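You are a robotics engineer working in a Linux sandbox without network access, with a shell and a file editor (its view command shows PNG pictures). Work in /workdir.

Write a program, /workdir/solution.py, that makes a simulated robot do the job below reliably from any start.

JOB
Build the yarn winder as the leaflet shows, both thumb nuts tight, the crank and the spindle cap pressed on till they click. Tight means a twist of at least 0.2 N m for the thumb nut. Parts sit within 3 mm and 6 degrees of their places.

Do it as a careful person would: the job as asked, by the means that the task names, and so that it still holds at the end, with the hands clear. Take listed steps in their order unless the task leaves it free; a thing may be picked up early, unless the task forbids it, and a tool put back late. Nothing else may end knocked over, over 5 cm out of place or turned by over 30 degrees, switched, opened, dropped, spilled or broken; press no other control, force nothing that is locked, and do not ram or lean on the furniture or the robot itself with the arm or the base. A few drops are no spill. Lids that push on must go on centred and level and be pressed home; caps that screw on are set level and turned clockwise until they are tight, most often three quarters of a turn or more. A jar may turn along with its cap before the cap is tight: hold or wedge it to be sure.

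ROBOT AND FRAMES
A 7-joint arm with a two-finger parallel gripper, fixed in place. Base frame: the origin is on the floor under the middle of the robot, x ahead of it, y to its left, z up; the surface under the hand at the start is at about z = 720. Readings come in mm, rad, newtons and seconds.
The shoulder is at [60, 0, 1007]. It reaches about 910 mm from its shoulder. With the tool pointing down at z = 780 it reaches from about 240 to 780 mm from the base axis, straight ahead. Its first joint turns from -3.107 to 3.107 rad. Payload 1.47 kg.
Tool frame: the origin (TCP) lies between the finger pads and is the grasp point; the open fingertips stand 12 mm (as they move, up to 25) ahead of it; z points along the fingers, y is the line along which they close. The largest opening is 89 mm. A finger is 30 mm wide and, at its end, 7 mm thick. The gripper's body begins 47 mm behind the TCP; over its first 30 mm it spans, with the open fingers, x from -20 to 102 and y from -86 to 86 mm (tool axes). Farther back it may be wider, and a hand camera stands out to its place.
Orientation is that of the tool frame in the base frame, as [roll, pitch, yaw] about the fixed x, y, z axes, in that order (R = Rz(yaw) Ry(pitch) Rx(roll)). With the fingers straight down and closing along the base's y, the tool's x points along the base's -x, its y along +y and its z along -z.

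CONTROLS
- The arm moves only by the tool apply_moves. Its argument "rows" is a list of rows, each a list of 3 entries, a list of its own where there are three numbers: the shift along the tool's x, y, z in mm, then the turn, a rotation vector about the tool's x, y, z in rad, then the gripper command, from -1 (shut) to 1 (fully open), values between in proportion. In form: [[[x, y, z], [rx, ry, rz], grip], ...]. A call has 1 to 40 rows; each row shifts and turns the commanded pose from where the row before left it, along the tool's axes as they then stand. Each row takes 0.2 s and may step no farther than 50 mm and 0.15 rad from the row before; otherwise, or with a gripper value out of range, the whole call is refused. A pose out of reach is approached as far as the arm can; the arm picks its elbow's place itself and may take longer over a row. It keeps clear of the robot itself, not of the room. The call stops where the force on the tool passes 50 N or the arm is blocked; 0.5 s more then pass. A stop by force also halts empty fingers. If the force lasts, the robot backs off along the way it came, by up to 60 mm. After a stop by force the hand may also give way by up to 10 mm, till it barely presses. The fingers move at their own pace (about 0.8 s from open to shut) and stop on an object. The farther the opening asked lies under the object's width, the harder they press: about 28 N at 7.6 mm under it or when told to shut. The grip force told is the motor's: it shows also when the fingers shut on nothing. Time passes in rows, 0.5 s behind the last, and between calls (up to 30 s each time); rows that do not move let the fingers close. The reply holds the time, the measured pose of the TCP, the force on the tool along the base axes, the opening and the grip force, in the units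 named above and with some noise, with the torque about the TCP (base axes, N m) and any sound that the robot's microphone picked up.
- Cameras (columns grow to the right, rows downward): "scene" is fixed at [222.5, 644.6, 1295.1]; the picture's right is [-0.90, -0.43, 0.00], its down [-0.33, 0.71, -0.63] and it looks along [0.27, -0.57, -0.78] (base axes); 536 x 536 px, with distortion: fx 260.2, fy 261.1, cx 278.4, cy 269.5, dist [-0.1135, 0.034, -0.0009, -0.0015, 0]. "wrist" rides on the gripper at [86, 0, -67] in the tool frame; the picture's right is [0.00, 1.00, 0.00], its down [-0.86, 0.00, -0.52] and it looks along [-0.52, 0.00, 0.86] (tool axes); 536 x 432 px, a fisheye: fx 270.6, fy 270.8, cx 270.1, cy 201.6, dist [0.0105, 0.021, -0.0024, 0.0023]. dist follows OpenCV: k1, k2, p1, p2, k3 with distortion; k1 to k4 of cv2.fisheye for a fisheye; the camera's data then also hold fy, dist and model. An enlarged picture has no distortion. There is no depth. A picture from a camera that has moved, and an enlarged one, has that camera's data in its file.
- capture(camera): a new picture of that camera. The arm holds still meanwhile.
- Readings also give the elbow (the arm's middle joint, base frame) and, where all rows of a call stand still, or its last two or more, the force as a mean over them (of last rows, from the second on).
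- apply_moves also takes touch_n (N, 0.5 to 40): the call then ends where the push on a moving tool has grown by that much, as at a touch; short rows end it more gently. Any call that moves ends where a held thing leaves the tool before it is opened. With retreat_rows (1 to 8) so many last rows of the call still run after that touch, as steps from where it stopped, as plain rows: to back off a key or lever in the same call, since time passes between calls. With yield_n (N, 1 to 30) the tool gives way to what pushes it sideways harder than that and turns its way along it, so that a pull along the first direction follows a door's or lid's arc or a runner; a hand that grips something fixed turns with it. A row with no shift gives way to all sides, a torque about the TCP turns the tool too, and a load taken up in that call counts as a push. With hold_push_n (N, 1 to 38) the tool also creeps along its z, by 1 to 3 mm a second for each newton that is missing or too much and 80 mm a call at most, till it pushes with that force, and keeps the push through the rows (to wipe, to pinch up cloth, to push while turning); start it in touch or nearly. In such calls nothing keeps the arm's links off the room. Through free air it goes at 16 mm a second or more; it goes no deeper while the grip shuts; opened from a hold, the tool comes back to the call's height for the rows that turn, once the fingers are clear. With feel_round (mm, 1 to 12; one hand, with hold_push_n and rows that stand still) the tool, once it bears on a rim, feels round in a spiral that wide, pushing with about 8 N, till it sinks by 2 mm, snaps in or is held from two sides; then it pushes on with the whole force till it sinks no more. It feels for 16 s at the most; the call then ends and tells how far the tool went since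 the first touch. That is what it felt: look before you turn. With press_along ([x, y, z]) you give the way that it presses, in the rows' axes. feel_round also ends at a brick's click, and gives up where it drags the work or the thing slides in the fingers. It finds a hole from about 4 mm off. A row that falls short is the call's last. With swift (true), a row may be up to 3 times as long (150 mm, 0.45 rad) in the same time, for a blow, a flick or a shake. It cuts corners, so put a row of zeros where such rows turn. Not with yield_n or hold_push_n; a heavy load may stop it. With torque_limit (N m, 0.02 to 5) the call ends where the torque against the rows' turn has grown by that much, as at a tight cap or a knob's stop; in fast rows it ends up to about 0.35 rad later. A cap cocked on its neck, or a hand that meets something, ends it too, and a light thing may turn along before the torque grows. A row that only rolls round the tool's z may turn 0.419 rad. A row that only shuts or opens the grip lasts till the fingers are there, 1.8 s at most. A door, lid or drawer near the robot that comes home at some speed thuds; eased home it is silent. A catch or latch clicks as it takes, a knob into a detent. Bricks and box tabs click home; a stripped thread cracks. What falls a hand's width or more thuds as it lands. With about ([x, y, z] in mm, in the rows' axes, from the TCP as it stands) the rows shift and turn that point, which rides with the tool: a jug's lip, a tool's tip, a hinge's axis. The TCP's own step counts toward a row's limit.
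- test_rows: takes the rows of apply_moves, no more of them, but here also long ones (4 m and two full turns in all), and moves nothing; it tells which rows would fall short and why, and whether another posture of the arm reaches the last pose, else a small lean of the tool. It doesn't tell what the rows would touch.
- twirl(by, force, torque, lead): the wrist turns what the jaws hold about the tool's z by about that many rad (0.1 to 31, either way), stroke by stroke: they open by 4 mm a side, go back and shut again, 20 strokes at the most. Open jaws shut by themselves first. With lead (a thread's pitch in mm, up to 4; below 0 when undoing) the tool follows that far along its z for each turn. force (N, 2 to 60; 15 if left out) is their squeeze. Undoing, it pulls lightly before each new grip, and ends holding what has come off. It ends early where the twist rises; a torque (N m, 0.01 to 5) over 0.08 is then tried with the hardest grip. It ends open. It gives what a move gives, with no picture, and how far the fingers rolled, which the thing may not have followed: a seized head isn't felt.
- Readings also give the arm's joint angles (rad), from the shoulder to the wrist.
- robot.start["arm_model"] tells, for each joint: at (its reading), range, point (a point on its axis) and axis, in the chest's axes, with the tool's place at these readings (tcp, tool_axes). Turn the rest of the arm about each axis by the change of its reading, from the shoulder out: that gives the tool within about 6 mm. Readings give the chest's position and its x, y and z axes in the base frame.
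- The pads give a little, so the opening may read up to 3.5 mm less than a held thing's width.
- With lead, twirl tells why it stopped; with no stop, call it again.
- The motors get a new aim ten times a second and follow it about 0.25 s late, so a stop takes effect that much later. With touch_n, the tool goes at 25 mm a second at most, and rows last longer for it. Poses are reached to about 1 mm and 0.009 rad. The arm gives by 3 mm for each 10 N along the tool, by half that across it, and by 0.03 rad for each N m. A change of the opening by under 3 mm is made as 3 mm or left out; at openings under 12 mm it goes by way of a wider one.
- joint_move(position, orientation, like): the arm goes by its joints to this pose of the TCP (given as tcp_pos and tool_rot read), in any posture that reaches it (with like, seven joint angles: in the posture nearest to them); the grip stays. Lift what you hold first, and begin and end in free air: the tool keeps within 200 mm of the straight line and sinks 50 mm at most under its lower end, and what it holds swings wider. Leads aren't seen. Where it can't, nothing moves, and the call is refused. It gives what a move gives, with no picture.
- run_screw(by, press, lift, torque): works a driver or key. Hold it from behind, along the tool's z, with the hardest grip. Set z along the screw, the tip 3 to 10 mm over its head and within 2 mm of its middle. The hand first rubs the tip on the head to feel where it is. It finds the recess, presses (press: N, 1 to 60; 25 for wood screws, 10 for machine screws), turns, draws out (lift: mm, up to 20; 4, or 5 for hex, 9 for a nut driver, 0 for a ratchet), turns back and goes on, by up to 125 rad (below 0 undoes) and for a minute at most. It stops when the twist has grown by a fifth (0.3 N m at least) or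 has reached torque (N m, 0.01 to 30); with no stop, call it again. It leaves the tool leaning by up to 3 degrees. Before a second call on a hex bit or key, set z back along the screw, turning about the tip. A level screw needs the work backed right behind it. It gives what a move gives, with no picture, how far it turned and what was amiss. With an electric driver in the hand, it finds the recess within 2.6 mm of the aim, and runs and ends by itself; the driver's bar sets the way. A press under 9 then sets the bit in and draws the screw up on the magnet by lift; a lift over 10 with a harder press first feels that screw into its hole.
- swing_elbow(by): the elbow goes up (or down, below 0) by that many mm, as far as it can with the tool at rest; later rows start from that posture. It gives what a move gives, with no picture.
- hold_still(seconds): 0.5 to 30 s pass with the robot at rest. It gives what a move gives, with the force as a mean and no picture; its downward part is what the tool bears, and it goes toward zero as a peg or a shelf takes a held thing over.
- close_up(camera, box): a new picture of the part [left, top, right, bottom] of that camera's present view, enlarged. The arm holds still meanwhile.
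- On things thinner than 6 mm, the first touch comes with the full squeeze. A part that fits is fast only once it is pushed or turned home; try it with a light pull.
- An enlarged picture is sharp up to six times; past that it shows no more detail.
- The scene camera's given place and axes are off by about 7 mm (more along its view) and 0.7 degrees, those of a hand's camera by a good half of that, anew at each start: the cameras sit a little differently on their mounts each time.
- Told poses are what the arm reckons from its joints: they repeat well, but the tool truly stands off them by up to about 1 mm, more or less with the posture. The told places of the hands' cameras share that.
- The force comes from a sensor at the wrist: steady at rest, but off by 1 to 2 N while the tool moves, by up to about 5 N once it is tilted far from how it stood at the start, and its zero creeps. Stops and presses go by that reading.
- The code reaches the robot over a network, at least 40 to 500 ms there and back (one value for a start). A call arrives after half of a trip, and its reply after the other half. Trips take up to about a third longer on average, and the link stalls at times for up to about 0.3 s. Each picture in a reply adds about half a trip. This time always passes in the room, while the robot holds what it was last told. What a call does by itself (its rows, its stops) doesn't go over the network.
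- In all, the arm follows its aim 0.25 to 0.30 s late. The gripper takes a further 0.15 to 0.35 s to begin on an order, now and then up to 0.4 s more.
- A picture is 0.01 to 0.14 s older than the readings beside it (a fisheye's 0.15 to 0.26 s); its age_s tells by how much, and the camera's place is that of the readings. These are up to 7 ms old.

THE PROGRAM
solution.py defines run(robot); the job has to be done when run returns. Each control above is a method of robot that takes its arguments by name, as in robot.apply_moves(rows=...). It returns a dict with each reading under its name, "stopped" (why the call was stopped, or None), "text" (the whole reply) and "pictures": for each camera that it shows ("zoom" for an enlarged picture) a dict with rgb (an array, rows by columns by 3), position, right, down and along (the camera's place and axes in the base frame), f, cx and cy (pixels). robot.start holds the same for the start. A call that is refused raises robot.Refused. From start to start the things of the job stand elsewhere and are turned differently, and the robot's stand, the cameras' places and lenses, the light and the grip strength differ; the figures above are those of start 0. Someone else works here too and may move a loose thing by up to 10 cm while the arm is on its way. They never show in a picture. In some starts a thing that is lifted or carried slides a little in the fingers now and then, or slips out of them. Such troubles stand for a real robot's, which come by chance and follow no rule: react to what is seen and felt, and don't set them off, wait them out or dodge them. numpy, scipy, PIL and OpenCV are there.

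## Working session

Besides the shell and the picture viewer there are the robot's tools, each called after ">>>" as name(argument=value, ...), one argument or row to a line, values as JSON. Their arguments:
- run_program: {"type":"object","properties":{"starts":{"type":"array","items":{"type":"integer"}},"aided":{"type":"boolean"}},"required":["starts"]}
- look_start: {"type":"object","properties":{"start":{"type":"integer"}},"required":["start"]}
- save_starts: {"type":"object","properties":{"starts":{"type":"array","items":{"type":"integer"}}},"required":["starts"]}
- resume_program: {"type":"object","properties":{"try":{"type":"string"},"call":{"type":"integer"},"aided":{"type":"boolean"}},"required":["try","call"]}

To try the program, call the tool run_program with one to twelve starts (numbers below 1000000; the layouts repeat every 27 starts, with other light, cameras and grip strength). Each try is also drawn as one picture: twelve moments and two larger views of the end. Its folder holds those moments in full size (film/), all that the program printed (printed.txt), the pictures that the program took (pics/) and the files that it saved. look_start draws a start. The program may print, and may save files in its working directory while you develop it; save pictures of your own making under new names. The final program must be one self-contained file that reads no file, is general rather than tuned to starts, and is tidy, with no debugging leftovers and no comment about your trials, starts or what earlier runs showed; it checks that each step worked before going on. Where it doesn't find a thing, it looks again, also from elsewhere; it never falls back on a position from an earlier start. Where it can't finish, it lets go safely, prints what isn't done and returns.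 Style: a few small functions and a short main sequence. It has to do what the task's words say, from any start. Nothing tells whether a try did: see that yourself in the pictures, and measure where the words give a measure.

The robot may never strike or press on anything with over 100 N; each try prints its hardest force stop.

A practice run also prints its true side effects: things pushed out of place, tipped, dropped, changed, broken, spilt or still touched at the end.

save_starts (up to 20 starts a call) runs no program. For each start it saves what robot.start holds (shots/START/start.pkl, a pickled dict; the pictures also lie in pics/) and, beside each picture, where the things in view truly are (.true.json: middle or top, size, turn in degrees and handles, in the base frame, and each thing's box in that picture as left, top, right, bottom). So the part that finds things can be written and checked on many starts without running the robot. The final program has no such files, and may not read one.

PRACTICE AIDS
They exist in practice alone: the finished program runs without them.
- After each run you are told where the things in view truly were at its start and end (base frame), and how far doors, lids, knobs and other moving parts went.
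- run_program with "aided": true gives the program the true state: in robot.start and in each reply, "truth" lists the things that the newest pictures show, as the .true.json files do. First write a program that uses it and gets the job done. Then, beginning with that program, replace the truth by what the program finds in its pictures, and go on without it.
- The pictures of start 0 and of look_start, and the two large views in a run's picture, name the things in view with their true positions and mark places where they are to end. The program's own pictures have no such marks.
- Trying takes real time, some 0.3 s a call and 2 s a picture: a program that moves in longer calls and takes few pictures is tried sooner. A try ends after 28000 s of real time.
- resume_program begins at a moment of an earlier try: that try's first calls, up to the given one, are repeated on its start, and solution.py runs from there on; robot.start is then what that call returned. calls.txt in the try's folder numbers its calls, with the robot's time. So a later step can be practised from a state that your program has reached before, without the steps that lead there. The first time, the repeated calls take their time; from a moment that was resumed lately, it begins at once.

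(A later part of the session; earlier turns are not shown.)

```bash
cd /workdir && cat src/c_vision.py src/d_search.py
```

```text
# ---------------------------------------------------------------- pictures

class View:
    """A picture, its camera, and what of the hand stands in front of it."""

    def __init__(self, picture, mount=np.eye(4), cover=()):
        left, _, right = np.linalg.svd(np.c_[picture["right"], picture["down"], picture["along"]])
        self.told = frame(picture["position"], left @ right)
        self.pose = self.told @ mount
        self.focal = np.array([picture["f"], picture.get("fy", picture["f"])])
        self.centre = np.array([picture["cx"], picture["cy"]]) - 0.5
        self.dist, self.fisheye = picture.get("dist"), picture.get("model") == "fisheye"
        self.rgb, self.cover = np.asarray(picture["rgb"]), list(cover)
        self.size = np.array(self.rgb.shape[1::-1])
        self.tone = cv2.GaussianBlur(np.sqrt(self.rgb.astype(np.float32) + 4), (0, 0), 0.8)

    def pixels(self, points):
        """Where points given in the camera's axes show."""
        x, y, z = np.moveaxis(points, -1, 0)
        k, aside = self.dist, np.hypot(x, y) + 1e-9
        if self.fisheye:
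            angle = np.arctan2(aside, z)
            scale = angle * np.polyval([*k[::-1], 1], angle ** 2) / aside
            return self.centre + self.focal * np.stack([x * scale, y * scale], -1)
        a, b = x / np.maximum(z, 1e-3), y / np.maximum(z, 1e-3)
        if k is not None:
            square = np.minimum(a * a + b * b, 4)
            scale = np.polyval([k[4], k[1], k[0], 1], square)
            a, b = (a * scale + 2 * k[2] * a * b + k[3] * (square + 2 * a * a),
                    b * scale + 2 * k[3] * a * b + k[2] * (square + 2 * b * b))
        return self.centre + self.focal * np.stack([a, b], -1)

    def project(self, points):
        return self.pixels(carry(inv(self.pose), points))

    def shows(self, pixels):
        return np.all((pixels > 3) & (pixels < self.size - 4), -1)


def sample(image, pixels):
    pixels = np.clip(pixels, -10, 5000).astype(np.float32)
    return cv2.remap(image, pixels[..., 0], pixels[..., 1], cv2.INTER_LINEAR, borderMode=cv2.BORDER_REPLICATE)


def in_sight(points, eye, things):
    """Which points the eye sees past the things, a list of (shape, pose)."""
    steps = np.r_[np.arange(0.6, 6, 0.6), np.arange(6, 30, 2), np.arange(30, 200, 4)]
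    rays = points[:, None] + unit(eye - points)[:, None] * steps[:, None]
    before_eye = steps < norm(eye - points, axis=1)[:, None] - 40
    hidden = np.zeros(len(points), bool)
    for shape, pose in things:
        local = carry(inv(pose), rays)
        for piece in shape:
            hidden |= (piece.holds(local) & before_eye).any(1)
    return ~hidden


def nearest_edges(view, pixels, normals, reach):
    """For each point, the offset along its normal to the best edge, and that edge's weight."""
    offsets = np.arange(-np.ceil(reach) - 1, np.ceil(reach) + 1.1, 0.5)
    along = normals[:, None, ::-1] * (1, -1)
    lines = pixels[:, None] + normals[:, None] * offsets[:, None]
    tone = sum(sample(view.tone, lines + k * along) for k in (-1, 0, 1)) / 3
    slope = norm(tone[:, 2:] - tone[:, :-2], axis=2)
    before, here, after, offsets = slope[:, :-2], slope[:, 1:-1], slope[:, 2:], offsets[2:-2]
    merit = ((here >= before) & (here > after)) * np.minimum(here, 1.5) * np.exp(-(offsets / reach) ** 2)
    best = np.arange(len(pixels)), merit.argmax(1)
    fine = 0.25 * (before - after)[best] / np.minimum((before - 2 * here + after)[best], -1e-6)
    return offsets[best[1]] + np.clip(fine, -0.5, 0.5), np.clip((here[best] - 0.15) / 0.5, 0, 1) * (merit[best] > 0)


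def common_shift(view, pixels, normals, reach):
    """The same for the one shift of the whole outline that lays it best on edges."""
    gap = max(1, reach / 16)
    blurred = cv2.GaussianBlur(view.tone, (0, 0), 0.7 * gap)
    shifts = np.array([s for s in product(np.arange(-16, 17) * gap, repeat=2) if np.hypot(*s) <= reach + 1])
    dx, dy = (sample(cv2.Sobel(blurred, -1, *order, scale=gap / 4), pixels[:, None] + shifts)
              for order in ((1, 0), (0, 1)))
    nx, ny = normals.T[:, :, None, None].astype(np.float32)
    across, along = norm(dx * nx + dy * ny, axis=2), norm(dx * ny - dy * nx, axis=2)
    merit = ((across - along) / (np.hypot(across, along) + 0.6)).mean(0)
    return normals @ shifts[merit.argmax()], np.ones(len(pixels))


def outline(view, shape, pose, camera, others=()):
    """The shape's edge points that the view shows, with their pixels and normals."""
    seen = inv(camera) @ pose
    points, tangents = joined([piece.edges(inv(seen)[:3, 3]) for piece in shape])
    pixels = view.pixels(carry(seen, points))
    along = unit(view.pixels(carry(seen, points + 0.1 * tangents)) - pixels)
    keep = view.shows(pixels)
    keep[keep] = in_sight(carry(pose, points[keep]), camera[:3, 3], [(shape, pose), *view.cover, *others])
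    return points[keep], pixels[keep], along[keep, ::-1] * (-1, 1)


def fit_edges(views, shape, poses, sigma, search, others=()):
    """Adjusts x, of prior spread sigma about 0, till the shape's outline lies on the views' edges.

    poses(x, view) gives the poses of shape and camera. Returns x and the share of the outline found.
    """
    sigma = np.maximum(np.array(sigma, float), 1e-6)
    x, support = np.zeros(len(sigma)), 0.0
    stages = [(common_shift, search)] * (search > 1.5)
    stages += [(nearest_edges, mm) for mm in (7, 5, 4, 3, 2.2, 1.6, 1.1, 0.7, 0.5) if mm <= max(search / 2, 1.6)]
    for finder, mm in stages:
        blocks = []
        for view in views:
            pose, camera = poses(x, view)
            points, pixels, normals = outline(view, shape, pose, camera, others)
            if len(points) < 8:
                continue
            scale = view.focal[0] / np.median(norm(carry(pose, points) - camera[:3, 3], axis=1))
            offsets, weights = finder(view, pixels, normals, max(2, mm * scale))
            moved = [view.pixels(carry(inv(c) @ p, points)) for p, c in (poses(x + d, view) for d in np.diag(sigma / 100))]
            slopes = ((np.array(moved) - pixels) * normals).sum(2).T * 100
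            blocks.append(np.c_[offsets, slopes, weights] / np.r_[[max(scale, 2)] * (len(x) + 1), 1])
        if not blocks:
            return x, 0.0
        rows = np.vstack(blocks)
        offsets, slopes, strength, change = rows[:, 0], rows[:, 1:-1], rows[:, -1], np.zeros(len(x))
        for k in range(6):
            width = max(0.15, (2 * mm if finder is common_shift else mm / 2) * 0.7 ** k)
            weights = strength / (1 + ((offsets - slopes @ change) / width) ** 2) ** 2 / 0.4 ** 2
            change = np.linalg.solve(slopes.T * weights @ slopes + np.eye(len(x)), slopes.T * weights @ offsets - x / sigma)
        x = x + change * sigma
        support = np.mean(strength * (abs(offsets - slopes @ change) < 0.3))
    return x, support


def fit_pose(views, shape, guess, sigma, search=0, others=()):
    """The shape's pose near guess; sigma holds the freedom along and about its own axes."""
    x, support = fit_edges(views, shape, lambda x, view: (guess @ nudge(x), view.pose), sigma, search, others)
    return guess @ nudge(x), support


# ---------------------------------------------------------------- searching by colour

# Hue (degrees) and its spread, then the ranges of saturation and of brightness against the table's.
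COLOURS = {
    "red": (-3, 14, (0.55, 3), (-1, 2)), "blue": (132, 22, (0.25, 3), (-1, 2)),
    "tan": (-58, 13, (0.22, 0.7), (0.15, 2)), "brown": (-42, 15, (0.2, 0.9), (-1.2, 0.4)),
    "yellow": (-80, 10, (0.85, 3), (-0.8, 2)), "brass": (-77, 11, (0.45, 1.4), (-0.6, 2)),
    "purple": (58, 25, (0.3, 3), (-1.2, 2)), "orange": (-48, 13, (0.62, 3), (-0.5, 2)),
    "black": (0, 1e4, (-1, 0.1), (-4, -0.25)), "grey": (0, 1e4, (-1, 0.1), (-0.5, 3)),
    "glare": (0, 1e4, (-1, 0.22), (0.9, 4)), "table": (-140, 35, (0.085, 0.33), (-1.6, 0.7))}


def within(value, limits, softness):
    return np.clip(np.minimum(value - limits[0], limits[1] - value) / softness + 0.5, 0, 1)


@lru_cache(maxsize=16)
def tints(view):
    """Hue, saturation and brightness of each pixel, with the green table as the measure."""
    logs = np.log(cv2.GaussianBlur(view.rgb.astype(np.float32), (0, 0), 0.8) + 4)
    greenish = (logs[..., 1] > np.maximum(logs[..., 0] + 0.08, logs[..., 2] + 0.02)) & (logs[..., 1] > 3.3)
    logs -= np.median(logs[greenish] if greenish.any() else logs.reshape(-1, 3), 0)
    red, green, blue = np.moveaxis(logs, -1, 0)
    chroma = (red - green - 0.13) + 1j * (blue - green - 0.11)
    return np.angle(chroma), abs(chroma), logs.max(-1)


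@lru_cache(maxsize=64)
def likeness(view, colour):
    hue, saturation, brightness = tints(view)
    middle, width, saturations, brightnesses = COLOURS[colour]
    like = (np.exp(-(wrap(hue - middle * DEG) / (1.5 * width * DEG)) ** 4) * within(brightness, brightnesses, 0.2)
            * within(saturation, saturations, 0.05 + 0.15 * saturation)).astype(np.float32)
    return np.maximum(like, 0.85 * likeness(view, "glare")) if colour == "brass" else like


class Grid:
    """Square cells over the table."""

    def __init__(self, centre, half, cell=2.0):
        self.cell, self.count = cell, 2 * int(half / cell) + 1
        self.corner = np.array(centre[:2]) - cell * (self.count // 2)
        self.places = self.corner + cell * np.moveaxis(np.indices((self.count, self.count)), 0, -1)

    def cells(self, points):
        index = np.clip(np.rint((points[..., :2] - self.corner) / self.cell).astype(int), 0, self.count - 1)
        return index[..., 0], index[..., 1]

    def level(self, height):
        return np.dstack([self.places, np.full((self.count, self.count), TABLE + height)])


def uncovered(view, things=()):
    """1 where the picture shows neither the hand nor one of the things, else 0."""
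    mask = np.ones(view.rgb.shape[:2], np.float32)
    for shape, pose in (*view.cover, *things):
        for piece in shape:
            points = carry(inv(view.pose) @ pose, skin((piece,), 8))
            points = points[(points[:, 2] > 0) & (norm(points, axis=1) > 40)]
            if len(points) > 2:
                cv2.fillConvexPoly(mask, cv2.convexHull(np.clip(view.pixels(points), -2000, 2000).astype(np.int32)), 0)
    mask[[0, -1]] = mask[:, [0, -1]] = 0
    return cv2.erode(mask, np.ones((7, 7)))


class Scan:
    """What some views show of level slices over a grid."""

    def __init__(self, views, grid, things=()):
        self.views, self.grid = views, grid
        self.masks = [uncovered(view, things) for view in views]
        self.pixels = lru_cache(maxsize=None)(
            lambda height: [view.project(grid.level(height)).astype(np.float32) for view in views])
        self.slice = lru_cache(maxsize=None)(self.mean_likeness)

    def per_view(self, colour, height):
        """For each view, the likeness to the colour and whether it sees the cell at all."""
        pixels = self.pixels(height)
        return (np.array([sample(likeness(view, colour), at) for view, at in zip(self.views, pixels)]),
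                np.array([sample(mask, at) for mask, at in zip(self.masks, pixels)]))

    def mean_likeness(self, colour, height):
        like, seen = self.per_view(colour, height)
        return (like * seen).sum(0) / np.maximum(seen.sum(0), 1)

    def scores(self, shape, attitude):
        """For each cell, how well the shape's colours show there, and not round about."""
        total = np.zeros((self.grid.count,) * 2, np.float32)
        for colour, points, weight in probes(shape, attitude):
            for point in points:
                layer = self.slice(colour, 8 * int(np.clip(point[2], 0, 150) // 8) + 4)
                total += weight / len(points) * np.roll(layer, np.rint(-point[:2] / self.grid.cell).astype(int), (0, 1))
        return total

    def best(self, shape, attitudes, prior=1.0):
        """Yields (score, pose) for the places where the shape may stand, the likeliest first."""
        scores = np.array([self.scores(shape, attitude) for attitude in attitudes])
        top = scores.max(0) * prior
        while top.max() > 0.2:
            cell = np.unravel_index(top.argmax(), top.shape)
            yield top[cell], shift(*self.grid.places[cell], TABLE) @ attitudes[scores[:, cell[0], cell[1]].argmax()]
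            top[norm(self.grid.places - self.grid.places[cell], axis=2) < 25] = 0


def probes(shape, attitude):
    """Yields (colour, points, weight): points just within the shape, then points just round it."""
    colours = sorted({piece.colour for piece in shape} - {None})
    for colour in colours:
        points = carry(attitude, skin(tuple(piece for piece in shape if piece.colour == colour), 3))
        rim = cv2.convexHull(points[:, :2].astype(np.float32))[:, 0]
        points = points[np.random.default_rng(0).choice(len(points), 300)]
        outward = np.c_[unit(points[:, :2] - rim.mean(0)), np.zeros(len(points))]
        around = points + 7 * outward
        around = around[[cv2.pointPolygonTest(rim, tuple(point[:2]), True) < -4 for point in around]]
        yield colour, (points - 3 * outward)[:50], 1 / len(colours)
        yield colour, around[:40], -1 / len(colours)


def turned(attitude, count):
    return [turn(z=2 * np.pi * k / count) @ attitude for k in range(count)]
```

```bash
cd /workdir && cat src/e_arm.py src/f_room.py
```

```text
# ---------------------------------------------------------------- the arm

UPPER_ARM, FOREARM = 297.7, 351.2


class Slipped(Trouble):
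    """The part has left the fingers."""


def wrist_for(pose):
    flange = pose[:3, 3] - 246.8 * pose[:3, 2]
    inward = SHOULDER - flange
    return flange + 76 * unit(inward - (inward @ pose[:3, 2]) * pose[:3, 2])


def stretch(pose):
    """The distance from shoulder to wrist that a pose needs."""
    return norm(wrist_for(pose) - SHOULDER)


def elbow_for(pose):
    """The highest place that the elbow can take at this pose."""
    way, far = unit(wrist_for(pose) - SHOULDER), stretch(pose)
    along = np.clip((UPPER_ARM ** 2 - FOREARM ** 2 + far ** 2) / (2 * far), -UPPER_ARM, UPPER_ARM)
    return SHOULDER + along * way + np.sqrt(UPPER_ARM ** 2 - along ** 2) * unit(Z - way[2] * way)


def wrist_bend(pose):
    """The sine of the hand's downward bend against the forearm; the wrist flips over at zero."""
    wrist = wrist_for(pose)
    across = unit(np.cross(Z, wrist - SHOULDER))
    return pose[:3, 2] @ carry(turn(*across * 102.7 * DEG), unit(wrist - elbow_for(pose)))


def forearm_at(pose):
    """Points round the wrist and the forearm, with the elbow up."""
    ball = np.vstack([circle(72 * np.cos(angle), -72 * np.sin(angle), count=16)[0] for angle in (0, 0.6, 1.2)])
    return (np.linspace(wrist_for(pose), elbow_for(pose), 16)[:12, None] + ball).reshape(-1, 3)


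def twist(pose):
    """Roughly the angle of the last joint in the usual posture."""
    return wrap(bearing(pose[:3, 3]) - heading_of(pose))


def between(start, goal, pace=1.0):
    """Poses a row apart from start to goal; the wrist turns the way that its last joint allows."""
    swing = wrap(bearing(goal[:3, 3]) - bearing(start[:3, 3])) - twist(goal) + twist(start)
    if abs(wrap(swing)) < 0.5 and abs(swing) > np.pi and min(abs(twist(start)), abs(twist(goal))) > 2.95:
        swing = wrap(swing)
    rest, way = step_of(inv(start) @ turn(z=-swing) @ goal)[3:], goal[:3, 3] - start[:3, 3]
    count = max(1, int(np.ceil(max(norm(way) / 40, (abs(swing) + norm(rest)) / 0.14) / pace)))
    return [frame(start[:3, 3] + way * k, (turn(z=swing * k) @ start @ turn(*rest * k))[:3, :3])
            for k in np.arange(1, count + 1) / count]


class Arm:
    def __init__(self, robot):
        self.robot, self.opening, self.mount = robot, OPEN, np.eye(4)
        self.part, self.held, self.part_width = None, None, 0.0     # the part in the hand, and its pose there
        self.clicked = False
        self.note(robot.start)
        self.aim, self.settled, self.landings = self.pose, True, 0
        self.lens = View(robot.start["pictures"]["wrist"])
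        self.camera = inv(self.pose) @ self.lens.told

    def note(self, reply):
        self.reply, self.width = reply, reply["grip_width"]
        self.clicked |= any(sound in str(reply.get("heard")) for sound in ("snap", "click"))
        self.pose = frame(reply["tcp_pos"], Rotation.from_euler("xyz", reply["tool_rot"]).as_matrix())

    def check_hold(self):
        gone = self.width < max(self.part_width - 6, self.part_width / 2) or "left the tool" in str(self.reply["stopped"])
        if self.part and gone:
            raise Slipped("it slipped from the fingers")

    def rows(self, poses):
        steps = [step_of(inv(a) @ b) for a, b in zip([self.aim, *poses], poses)]
        return [[step[:3].tolist(), step[3:].tolist(), 2 * self.opening / OPEN - 1] for step in steps]

    def follow(self, poses, **options):
        """Moves through the poses; tells whether the last one was reached with no stop.

        The robot doesn't tell its commanded pose, so aim is drawn toward where free moves land.
        """
        self.settled, start = False, self.aim
        for k in range(0, len(poses), 40):
            self.note(self.robot.apply_moves(rows=self.rows(poses[k:k + 40]), **options))
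            self.aim = poses[k:k + 40][-1]
            miss = step_of(inv(self.aim) @ self.pose)
            if self.reply["stopped"] or "hold_push_n" in options or norm(miss[:3]) > 6 or norm(miss[3:]) > 0.06:
                self.aim, self.landings = self.pose, 0
                self.check_hold()
                return False
        self.check_hold()
        if not options and norm(step_of(inv(start) @ self.aim) * (1, 1, 1, 30, 30, 30)) > 15:
            self.landings += 1
            self.aim = self.aim @ nudge(miss * max(1 / (self.landings + 0.5), 0.25))
        return True

    def line(self, goal, pace=1.0, **options):
        return self.follow(between(self.aim, goal, pace), **options)

    def settle(self, goal):
        """Rises to the goal's height, goes over to it, and takes out a miss that is more than the usual scatter."""
        level = shift(z=goal[2, 3] - self.aim[2, 3]) @ self.aim
        self.follow([*between(self.aim, level), *between(level, goal)])
        for _ in range(2):
            if norm(step_of(inv(goal) @ self.pose) * (1, 1, 0, 70, 70, 70)) > 0.8:
                self.aim = self.pose
                self.line(goal)

    def can_follow(self, poses):
        return not self.robot.test_rows(rows=self.rows(poses)).get("would fall short")

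    def take_posture(self, goal):
        """Goes by the joints to a pose in free air, with the elbow up."""
        usual = [bearing(goal[:3, 3]), 0, 0, 1.9, 0, 1.2, twist(goal)]
        angles = Rotation.from_matrix(goal[:3, :3]).as_euler("xyz")
        self.note(self.robot.joint_move(position=goal[:3, 3].tolist(), orientation=angles.tolist(),
                                        like=[float(angle) for angle in usual]))
        self.aim, self.settled, self.landings = goal, False, 0

    def tangled(self):
        joints = self.reply["joint angles"]
        return abs(joints[2]) > 1.9 or abs(joints[4]) > 2 or abs(wrap(joints[6] - twist(self.pose))) > 2

    def raise_elbow(self):
        sag = elbow_for(self.pose)[2] - self.reply["elbow"][2]
        if sag > 40:
            self.note(self.robot.swing_elbow(by=float(sag)))
            self.settled = False

    def push(self, force, poses=(), **options):
        """Bears straight down with this force, at rest or through the poses."""
        self.follow(poses or [self.aim] * 10, hold_push_n=force, press_along=(-self.aim[2, :3]).tolist(), **options)

    def set_fingers(self, opening):
        self.opening = float(np.clip(opening, 0, OPEN))
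        self.follow([self.aim])

    def rest(self):
        if not self.settled:
            self.note(self.robot.hold_still(seconds=0.5))
            self.settled = True

    def look(self, target=None, field=None):
        """The wrist camera's view, enlarged to a field round a target if one is given."""
        self.rest()
        cover = [(hand_shape(round(self.width), round(fingertip(self.width))), self.pose)]
        if target is None:
            return View(self.robot.capture(camera="wrist")["pictures"]["wrist"], self.mount, cover)
        target = carry(inv(self.pose @ self.camera @ self.mount), target)
        half = np.clip(self.lens.focal[0] * field / norm(target) / 2, 30, 210)
        centre = np.clip(self.lens.pixels(target), half, self.lens.size - half)
        box = [int(value) for value in (*(centre - half), *(centre + half))]
        return View(self.robot.close_up(camera="wrist", box=box)["pictures"]["zoom"], self.mount, cover)

    def viewpoint(self, target, distance, heading, lean):
        """The pose of the tool from which its camera looks straight at the target."""
        camera = tool((0, 0, 0), heading, lean) @ self.camera
        return tool(target - distance * camera[:3, 2] - camera[:3, 3], heading, lean)


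# ---------------------------------------------------------------- the room

def grown(image, mm, cell):
    size = 2 * int(round(mm / cell)) + 1
    return cv2.dilate(image, cv2.getStructuringElement(cv2.MORPH_ELLIPSE, (size, size)))


def distance_to(mask, cell):
    return cell * cv2.distanceTransform((~mask).astype(np.uint8), cv2.DIST_L2, 5)


def blobs(mask, least):
    """The connected parts of a mask that have at least so many cells."""
    _, labels, stats, _ = cv2.connectedComponentsWithStats(mask.astype(np.uint8))
    return mask & (stats[labels, cv2.CC_STAT_AREA] >= least)


class Room:
    """The table's walls, the known things on it, and a height for whatever else stands there."""

    def __init__(self, base):
        self.base, self.grid = base, Grid(base[:3, 3], 500)
        self.things, self.handled = {"base": (BASE, base)}, set()
        self.walls, self.top, self.hidden, self.bulky, self.clutter = [], None, None, None, None

    def measure(self, scan):
        like, seen = scan.per_view("table", 0)
        green = cv2.morphologyEx(((like * seen).max(0) > 0.6).astype(np.uint8), cv2.MORPH_OPEN, np.ones((4, 4)))
        green = blobs(green > 0, 3000)
        hull = cv2.convexHull(np.argwhere(green)[:, ::-1].astype(np.int32))
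        self.top = cv2.fillConvexPoly(np.zeros(green.shape, np.uint8), hull, 1) > 0
        self.hidden = ~green & (distance_to(~self.top, self.grid.cell) > 16)
        thick = distance_to(distance_to(~self.hidden, self.grid.cell) > 65, self.grid.cell) < 95
        self.bulky = self.hidden & thick
        corners = self.grid.places[tuple(cv2.approxPolyDP(hull, 2.5, True)[:, 0, ::-1].T)]
        self.walls = []
        for a, b in zip(corners, np.roll(corners, 1, 0)):
            inward = unit(np.array([a[1] - b[1], b[0] - a[0], 0]))
            inward *= np.sign(inward[:2] @ (self.base[:2, 3] - a))
            if norm(b - a) > 220 and inward[:2] @ (SHOULDER[:2] - a) > 100:
                self.walls.append((inward, inward[:2] @ a - 5))

    def relief(self, things):
        heights = np.zeros(self.grid.places.shape[:2], np.float32)
        for shape, pose in things:
            points = carry(pose, skin(shape, 1.5))
            np.maximum.at(heights, self.grid.cells(points), points[:, 2] - TABLE)
        return heights

    def note(self, part, pose):
        """Notes where a part is; one that sits in its holder tells the holder's place too."""
        self.things[part], level = (part.shape, pose), pose[2, 2] > 0.99
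        if self.clutter is not None:
            self.clutter[(distance_to(self.relief([(part.shape, pose)]) > 0, self.grid.cell) < 12) & ~self.bulky] = 0
        if part is BRIDGE and level and abs(pose[2, 3] - TABLE - 10) < 1:
            self.things["rest"] = BRIDGE_REST, shift(z=-10) @ pose
        if part in GUIDES and level and abs(pose[2, 3] - TABLE - 8) < 1 and not self.covers(pose):
            ways = [pose @ turn(z=angle) @ inv(GUIDE_SOCKETS[part]) for angle in (0, np.pi)]
            last = self.things.get("block", (None, ways[0]))[1]
            self.things["block"] = GUIDE_BLOCK, max(ways, key=lambda way: way[:3, 0] @ last[:3, 0])

    def covers(self, pose):
        """Whether the pose is over the base."""
        return bool(BASE[0].holds((inv(self.base) @ pose)[:3, 3] * (1, 1, 0) + Z))

    def others(self, *left_out):
        return [thing for key, thing in self.things.items() if key not in left_out]

    def size_up_clutter(self, views):
        """Small unknown things count as 45 mm high; big ones rise toward the back, like the leaflet."""
        unexplained = Scan(views, self.grid, self.others()).per_view("table", 0)[1].max(0) > 0.9
        known = distance_to(self.relief(self.others()) > 1, self.grid.cell)
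        unknown = self.hidden & (known > 3) & (self.bulky | blobs(self.hidden & unexplained & (known > 8), 25))
        self.clutter, behind = 45 * unknown.astype(np.float32), unknown & self.bulky
        for depth in range(0, 96, 4):
            behind = behind & np.roll(unknown, np.rint(self.base[:2, 1] * depth / self.grid.cell).astype(int), (0, 1))
            self.clutter = np.maximum(self.clutter, behind * np.float32(2.8 * (depth + 4)))


def with_arm(pose, body):
    return np.vstack([carry(pose, body), forearm_at(pose)])


class Space:
    """Tells how near points come to the walls and to the given things."""

    def __init__(self, room, things, clutter=True):
        self.grid, self.walls = room.grid, room.walls
        heights = np.maximum(room.relief(things), room.clutter * clutter)
        self.maps = {mm: TABLE + grown(heights, mm, self.grid.cell) for mm in (2, 6, 12, 22)}

    def depth(self, points, margin):
        """How far the points lie under the things' tops, with the things widened by the margin."""
        return (self.maps[margin][self.grid.cells(points)] - points[:, 2]).max()

    def wall_gap(self, points):
        return min([(points @ inward).min() - offset for inward, offset in self.walls], default=np.inf)

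    def risk(self, points):
        gap = self.wall_gap(points)
        for margin, risk in ((12, 0), (6, 1), (2, 4)):
            if gap > margin + 2 and self.depth(points, margin) < -0.9:
                return risk
        return np.inf

    def freed(self, pose, body):
        """The pose drawn in from the walls and from the arm's limit, and raised clear of all things."""
        start = pose
        for _ in range(3):
            inward = unit((SHOULDER - pose[:3, 3]) * (1, 1, 0))
            pose = shift(*inward * 1.15 * max(stretch(pose) - 641, 0)) @ pose
            for inward, offset in self.walls:
                pose = shift(*inward * max(20 + offset - (with_arm(pose, body) @ inward).min(), 0)) @ pose
            pose = shift(z=max(self.depth(with_arm(pose, body), 22) + 20, start[2, 3] - pose[2, 3])) @ pose
        return pose

    def route(self, start, goal, body):
        """Poses that carry the body from over start to over goal, rising once and sinking once."""
        poses = [self.freed(pose, body) for pose in (start, *between(start, goal))]
        needed = np.array([pose[2, 3] for pose in poses])
        needed[1:-1] = np.max([needed[:-2], needed[1:-1], needed[2:]], 0)
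        heights = np.minimum(np.maximum.accumulate(needed), np.maximum.accumulate(needed[::-1])[::-1])
        return [shift(z=height - pose[2, 3]) @ pose for pose, height in zip(poses, heights)]


@lru_cache(maxsize=None)
def hand_points(opening, width):
    """The hand's surface at this opening, with the fingers as long as they get in closing to width."""
    return skin(hand_shape(opening, max(fingertip(opening), fingertip(width))), 5)


def hand_at(pose, opening, width):
    """These points at a pose; those far from the fingertips are set lower, as they are less well known."""
    points = hand_points(opening, width)
    return carry(pose, points) + np.outer(0.05 * np.minimum(points[:, 2] - 10, 0), Z)


def limb_at(pose, opening, width):
    return np.vstack([hand_at(pose, opening, width), forearm_at(pose)])
```

```bash
cd /workdir && cat src/g_plan.py src/h_bench.py
```

```text
# ---------------------------------------------------------------- choosing a grasp

# Where a thing may meet the pads: across them, and back from their tips.
ASIDES, DEPTHS = (0, -7, 7, -12, 12), (18, 15, 13, 11.5, 10.5, 9.5, 8.5, 7, 5.5, 4.2, 3.2)


@dataclass
class Plan:
    cost: float
    width: float
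    pick: np.ndarray        # the tool's pose as it takes the part
    place: np.ndarray       # and as it puts it down


def opening_for(width):
    return min(width + 15, OPEN)


def lean_of(pose):
    return np.arctan2(pose[2, 0], -pose[2, 2])


def workable(pose):
    """Whether the hand leans no farther than it can over a table."""
    return -43 * DEG < lean_of(pose) < 71 * DEG and abs(pose[2, 1]) < 0.2


def awkwardness(pose):
    if not workable(pose) or abs(twist(pose)) > 2.85:
        return np.inf
    lean, bend = lean_of(pose), wrist_bend(pose)
    reach = max(stretch(pose), stretch(shift(z=50) @ pose))
    if reach > 643 or bend < 0.15:
        return np.inf
    leaning = 4 * lean ** 2 + 2 * abs(lean) + 3 * max(-lean, 0)
    return leaning + 0.25 * twist(pose) ** 2 + max(reach - 625, 0) / 10 + 10 * max(0.35 - bend, 0)


def play(aside, depth, lean):
    """How far a thing that meets the pads there can slide down before it is out of them."""
    return min(depth / np.cos(lean), (16 + np.sign(lean) * aside) / max(abs(np.sin(lean)), 0.01))


def grasps(room, part, grips, poses):
    """Yields (cost, width, the tool's pose in the part's frame) for the deepest grasps
    that keep the hand off the part and off the table at each of the part's poses."""
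    spaces = [Space(room, [(part.shape, pose)], False) for pose in poses]
    for rank, (point, across, width) in enumerate(grips):
        ahead = -Z if across[2] == 0 else X
        for side, angle, aside in product((1, -1) if part.turns == 1 else (1,), range(0, 360, 10), ASIDES):
            axes = frame(point, np.c_[np.cross(side * across, ahead), side * across, ahead]) @ turn(y=angle * DEG)
            if not all(workable(pose @ axes) for pose in poses):
                continue
            options = ((depth, axes @ shift(-aside, 0, depth - fingertip(width))) for depth in DEPTHS)
            free = (option for option in options if all(
                space.depth(hand_at(pose @ option[1], opening_for(width), width), 2) < -1.2
                for pose, space in zip(poses, spaces)))
            for depth, grasp in islice(free, 0, 7, 2):
                hold = np.mean([40 / play(aside, depth, lean_of(pose @ axes)) for pose in poses])
                yield min(rank, 2) + hold + aside ** 2 / 80, width, grasp


def easiest(poses, grasp, width, space):
    """Of the part's poses, each given as (cost, pose), the one where this grasp is easiest: (cost, the tool's pose)."""
    best = np.inf, None
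    for cost, k in sorted((cost + awkwardness(pose @ grasp), k) for k, (cost, pose) in enumerate(poses)):
        if cost >= best[0]:
            break
        cost += space.risk(limb_at(poses[k][1] @ grasp, opening_for(width), width))
        if cost < best[0]:
            best = cost, poses[k][1] @ grasp
    return best


def plans(room, part, grips, goals):
    """Ways to take the part from where it lies to one of the goals, (cost, pose), the best first."""
    here, space, found = room.things[part][1], Space(room, room.others(part)), []
    starts = sorted([(0, here @ turn(z=2 * np.pi * k / part.turns)) for k in range(part.turns)],
                    key=lambda start: round(abs(start[1][2, 1]), 2))
    sides = [starts[0][1], starts[0][1] @ turn(z=np.pi)][:1 + (part.turns > 1 and here[2, 2] < 0.99)]
    options = [option for side in sides for option in grasps(room, part, grips, (side, goals[0][1]))]
    for cost, width, grasp in sorted(options, key=lambda option: option[0] + 6 * lean_of(goals[0][1] @ option[2]) ** 2):
        poses = []
        for end in (starts, goals):
            if cost < (found[-1].cost if len(found) > 5 else np.inf):
                more, pose = easiest(end, grasp, width, space)
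                cost, poses = cost + more, [*poses, pose]
        if len(poses) == 2 and cost < np.inf:
            found = sorted([*found, Plan(cost, width, *poses)], key=lambda plan: plan.cost)[:6]
    return found


# ---------------------------------------------------------------- finding things

UPRIGHT = np.eye(4)
CRANK_LYING = [shift(z=12) @ turn(x=4.2 * DEG) @ turn(y=side * 92 * DEG) for side in (-1, 1)]
GUIDE_STAND = (*GUIDE_BLOCK, *[Rod([(24, 8), (56, 8)], colour, x) for colour, x in (("purple", 30), ("orange", -30))])


def resting(part, rotation):
    """The part turned so, with its lowest point at zero."""
    return shift(z=-carry(rotation, skin(part.shape, 2))[:, 2].min()) @ rotation


def laid_out(part):
    """The attitudes in which the part may be laid out."""
    if part is CRANK:
        return [*CRANK_LYING, UPRIGHT]
    return [shift(z=10)] if part is BRIDGE else [shift(z=8)] if part in GUIDES else [UPRIGHT]


def fallen(part):
    """The attitudes in which it may come to rest after a fall, the most upright first."""
    if part is CRANK:
        return [UPRIGHT, *CRANK_LYING, resting(part, turn(y=np.pi) @ turn(x=30 * DEG))]
    return [UPRIGHT] * (part not in GUIDES) + [resting(part, turn(y=tilt * DEG)) for tilt in part.tilts]


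def all_turns(part, attitudes):
    """These attitudes, in all the turns about the vertical that differ in their colours."""
    count = 72 if part is BRIDGE else 36 if part is CRANK else 24
    return [way for attitude in attitudes
            for way in turned(attitude, count if part.turns == 1 or abs(attitude[2, 2]) < 0.99 else 1)]


def calibrate(arm, views, base, searches):
    """Fits the base's pose and the wrist camera's mount together; gives the pose and the fit's support."""
    for search in searches:
        base = shift(z=TABLE - base[2, 3]) @ base
        x, support = fit_edges(views, BASE, lambda x, view: (base @ nudge(x), view.told @ arm.mount @ nudge(x[6:])),
                               [8, 8, 0.4, 0, 0, 0.05, 4, 4, 6, 0.01, 0.01, 0.01], search)
        base, arm.mount = base @ nudge(x), arm.mount @ nudge(x[6:])
    return base, support


def table_bearing(robot):
    """The way from the shoulder to the middle of the table within reach."""
    scan = Scan([View(robot.start["pictures"]["scene"])], Grid(SHOULDER, 700, 10))
    green = (scan.slice("table", 0) > 0.6) & (norm(scan.grid.places - SHOULDER[:2], axis=2) < 700)
    if green.sum() < 200:
        raise Trouble("the table is not in sight")
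    return bearing(np.median(scan.grid.places[green], 0))


def find_base(arm):
    ahead = table_bearing(arm.robot)
    for swing in (0, -20, 20):
        way = ahead + swing * DEG
        view = arm.viewpoint((*SHOULDER[:2] + 520 * np.array([np.cos(way), np.sin(way)]), TABLE), 480, way, 28 * DEG)
        if swing == 0:
            spot = view[:3, 3] - 80 * np.array([np.cos(way), np.sin(way), 0])
            arm.line(frame(spot, (turn(z=way - bearing(arm.pose[:3, 3])) @ arm.pose)[:3, :3]))
            arm.take_posture(tool(spot, way))
        arm.line(view)
        wide = arm.look()
        for score, guess in islice(Scan([wide], Grid(view[:3, 3], 450, 4)).best(BASE, turned(UPRIGHT, 60)), 1):
            if score > 0.62:
                return fit_pose([wide], BASE, guess, [8, 8, 6, 0, 0, 0.06], 14)[0]
    raise Trouble("the base is not in sight")


def overview(arm, base, enlarged=True):
    """Wide views of the table and enlarged ones of the base, from three sides and high above all things."""
    wide, near = [], []
    for x, y, distance, swing, lean in ((-20, -60, 430, 0, 28), (-90, -20, 410, 90, 18), (130, -40, 410, -90, 18)):
        target = carry(base, (x, y, 0))
        arm.line(arm.viewpoint(target, distance, bearing(target) + swing * DEG, lean * DEG))
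        wide.append(arm.look())
        near += [arm.look(carry(base, (22, 0, 22)), 370)] if enlarged else []
    return wide, near


def likeliest(room, scan, shape, ways, left_out=(), prior=1.0):
    """Yields (score, pose) for free places of the table where the shape seems to be."""
    free = room.top & ~room.bulky & (grown(room.relief(room.others(*left_out)), 6, room.grid.cell) < 1)
    far = norm(scan.grid.places - room.base[:2, 3], axis=2)
    return scan.best(shape, ways, free[room.grid.cells(scan.grid.places)] * prior * np.clip(1.6 - far / 500, 0, 1))


def take_stock(room, views):
    """Finds the loose parts, the most distinct first, and then what else stands about."""
    scan = Scan(views, room.grid)
    room.measure(scan)
    for _, pose in islice(likeliest(room, scan, GUIDE_STAND, turned(UPRIGHT, 60)), 1):
        room.note(GUIDES[0], pose @ GUIDE_SOCKETS[GUIDES[0]])
        room.note(GUIDES[1], pose @ GUIDE_SOCKETS[GUIDES[1]])
    for part in (RED, BLUE, PLATTER, CONE, SPINDLE, BRIDGE, CRANK, *NUTS, CAP):
        for _, pose in islice(likeliest(room, scan, part.shape, all_turns(part, laid_out(part))), 1):
            room.note(part, pose)
    room.size_up_clutter(views)


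def survey(arm):
    base = find_base(arm)
    wide, near = overview(arm, base)
    base, support = calibrate(arm, near, base, (14, 14, 8, 3))
    if support < 0.45:
        raise Trouble("the base does not look as it should")
    for view in wide:
        view.pose = view.told @ arm.mount
    room = Room(base)
    take_stock(room, wide)
    for x, swing in ((-40, 140), (90, 60), (-30, -50), (80, -140)):
        target = carry(base, (x, 0, 22))
        if approach(arm, room, arm.viewpoint(target, 240, bearing(target) - swing * DEG, 0)):
            near.append(arm.look(target, 240))
    room.base = calibrate(arm, near, base, (3, 0))[0]
    room.things["base"] = BASE, room.base
    return room


def body(arm):
    """Points of the hand, and of the part that it holds, in the tool's frame."""
    points = hand_points(int(max(arm.width, arm.opening)), 20)
    return np.vstack([points, carry(arm.held, skin(arm.part.shape, 4))]) if arm.part else points


def approach(arm, room, goal):
    """Travels over all things to the nearest free pose above the goal."""
    route = Space(room, room.others()).route(arm.aim, goal, body(arm))
    lifted = shift(z=route[0][2, 3] - arm.aim[2, 3]) @ arm.aim
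    if lifted[2, 3] > arm.aim[2, 3] + 1:
        arm.line(lifted)
    arrived = arm.follow([pose for a, b in zip([arm.aim, *route], route) for pose in between(a, b, 1.05)])
    arm.raise_elbow()
    return arrived


def untangle(arm, room):
    """Brings the arm back to its usual posture, high over the base."""
    approach(arm, room, shift(z=60) @ arm.aim)
    arm.line(shift(z=max(TABLE + 380 - arm.aim[2, 3], 0)) @ arm.aim)
    way = bearing(room.base[:3, 3])
    arm.take_posture(tool((*SHOULDER[:2] + 400 * np.array([np.cos(way), np.sin(way)]), TABLE + 380), way))


def inspect(arm, room, target, unlike=()):
    """Takes the camera to where it looks down on the target, from another side than the given views."""
    if arm.tangled():
        untangle(arm, room)
    space, best = Space(room, room.others()), (np.inf, None)
    for swing, lean in product(range(-90, 91, 30), (0, 14, 28, 40)):
        wish = arm.viewpoint(target, 270, bearing(target) + swing * DEG, lean * DEG)
        pose = space.freed(wish, body(arm))
        cost = (norm(pose[:3, 3] - wish[:3, 3]) + abs(lean - 20) + 15 * abs(twist(pose) - twist(arm.aim))
                + abs(swing) / 6 + 400 * max(0.35 - wrist_bend(pose), 0)
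                + sum(max(170 - norm((pose @ arm.camera - view.pose)[:3, 3]), 0) for view in unlike))
        best = min(best, (cost, pose), key=lambda entry: entry[0])
    approach(arm, room, best[1])


def middle(part, pose):
    points = skin(part.shape, 4)
    return carry(pose, (points.min(0) + points.max(0)) / 2), norm(np.ptp(points, axis=0))


def fit_part(views, room, part, guess, search, sink=0.1, tilt=0.0):
    """Fits a resting part, which may lie higher or lower by about sink and lean by about tilt."""
    centre = middle(part, guess)[0]
    spin = 0 if part.round and abs(guess[2, 2]) > 0.99 else 0.1
    poses = lambda x, view: (shift(*centre) @ nudge(x) @ shift(*-centre) @ guess, view.pose)
    x, support = fit_edges(views, part.shape, poses, [5, 5, sink, tilt, tilt, spin], search, room.others(part))
    return poses(x, views[0])[0], support


def best_fit(views, room, part, guesses, search, **freedom):
    best = max((fit_part(views, room, part, guess, search, **freedom) for guess in guesses), key=lambda fit: fit[1])
    return max(best, fit_part(views, room, part, best[0], search, **freedom), key=lambda fit: fit[1])


def close_look(arm, part, pose, margin=30):
    centre, size = middle(part, pose)
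    return arm.look(centre, 0.85 * size + margin)


def spins(part, pose):
    """The turns about its own axis that a part's colours leave open."""
    count, period = (1, 0) if part.round or part is CRANK else (2, 2) if part is BRIDGE else (3, 2 / part.turns)
    count *= 2 if part in GUIDES else 1
    return [pose @ turn(z=np.pi * period * k / count) for k in range(count)]


def look_near(arm, room, part):
    """Looks for the part as it was last seen, at that place or near it."""
    last = room.things[part][1]
    inspect(arm, room, middle(part, last)[0])
    if part in room.handled:
        views = [close_look(arm, part, last)]
        if room.covers(last):
            inspect(arm, room, middle(part, last)[0], views)
            views.append(close_look(arm, part, last))
        pose, support = best_fit(views, room, part, spins(part, last), 3, sink=3 * room.covers(last))
        if support > 0.4:
            return pose
    scan = Scan([arm.look()], Grid(last[:3, 3], 280))
    near = norm(scan.grid.places - last[:2, 3], axis=2)
    holder = "rest" if part is BRIDGE else "block" if part in GUIDES else None
    for _, guess in islice(likeliest(room, scan, part.shape, all_turns(part, laid_out(part)), (part, holder),
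                                     np.clip(1 - near / 600, 0, 1) * (near < 150)), 2):
        pose, support = best_fit([close_look(arm, part, guess)], room, part, spins(part, guess), 7)
        if support > 0.4:
            return pose
    return None


def perches(room, scan, part, attitudes, prior):
    """Where the part may lie in these attitudes, on the table or on the work: (score, pose), the likeliest first."""
    cells, relief, found = room.grid.cells(scan.grid.places), room.relief(room.others(part, "rest")), []
    possible = room.top & (room.clutter < (1 if part in room.handled else 46))
    for level in (0, 22, 35, 46):
        spots = (possible & (abs(relief - level) < 3))[cells] * prior
        if spots.sum() > 10:
            found += islice(scan.best(part.shape, [shift(z=level) @ way for way in attitudes], spots), 3)
    return sorted(found, key=lambda entry: -entry[0])


def identify(arm, room, part, guess):
    """Looks at a place from two sides and tries all the ways in which the part may lie there."""
    centre, views = middle(part, guess)[0], []
    for _ in range(2):
        inspect(arm, room, centre, views)
        views.append(close_look(arm, part, guess, 80))
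    scan = Scan(views, Grid(centre, 200))
    prior = norm(scan.grid.places - centre[:2], axis=2) < 30 + middle(part, guess)[1] / 2
    guesses = []
    for attitude in fallen(part) + laid_out(part)[:part is BRIDGE or part in GUIDES]:
        ways = all_turns(part, [attitude])
        for sector in np.array_split(ways, min(4, len(ways))):
            guesses += [entry[1] for entry in perches(room, scan, part, list(sector), prior)[:1]]
    guesses = [spun for guess in guesses for spun in (spins(part, guess) if guess[2, 2] > 0.99 or part in GUIDES else [guess])]
    if not guesses:
        return None, 0
    flat = best_fit(views, room, part, guesses, 10)
    askew = best_fit(views, room, part, [flat[0]] if flat[1] > 0.5 else guesses, 10, sink=8, tilt=0.25)
    return askew if askew[1] > flat[1] + 0.08 else flat


def look_everywhere(arm, room, part):
    """Searches the whole table for a part that has fallen or was not seen."""
    last = room.things.pop(part, (None, room.base))[1] if part in room.handled else room.base
    room.things.pop(part, None)
    untangle(arm, room)
    scan = Scan(overview(arm, room.base, False)[0], Grid(room.base[:3, 3], 480, 3))
    prior = np.clip(1 - norm(scan.grid.places - last[:2, 3], axis=2) / 1200, 0, 1)
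    tried = [pose[:2, 3] for other, (_, pose) in room.things.items() if other in NUTS]
    for _, guess in perches(room, scan, part, all_turns(part, fallen(part) + laid_out(part)), prior)[:6]:
        if all(norm(middle(part, guess)[0][:2] - place) > 20 for place in tried):
            pose, support = identify(arm, room, part, guess)
            if support > 0.36:
                return pose
            tried.append(middle(part, guess)[0][:2])
    raise Trouble("it is nowhere to be seen")


def locate(arm, room, part):
    pose = look_near(arm, room, part) if part in room.things else None
    room.note(part, look_everywhere(arm, room, part) if pose is None else pose)
```

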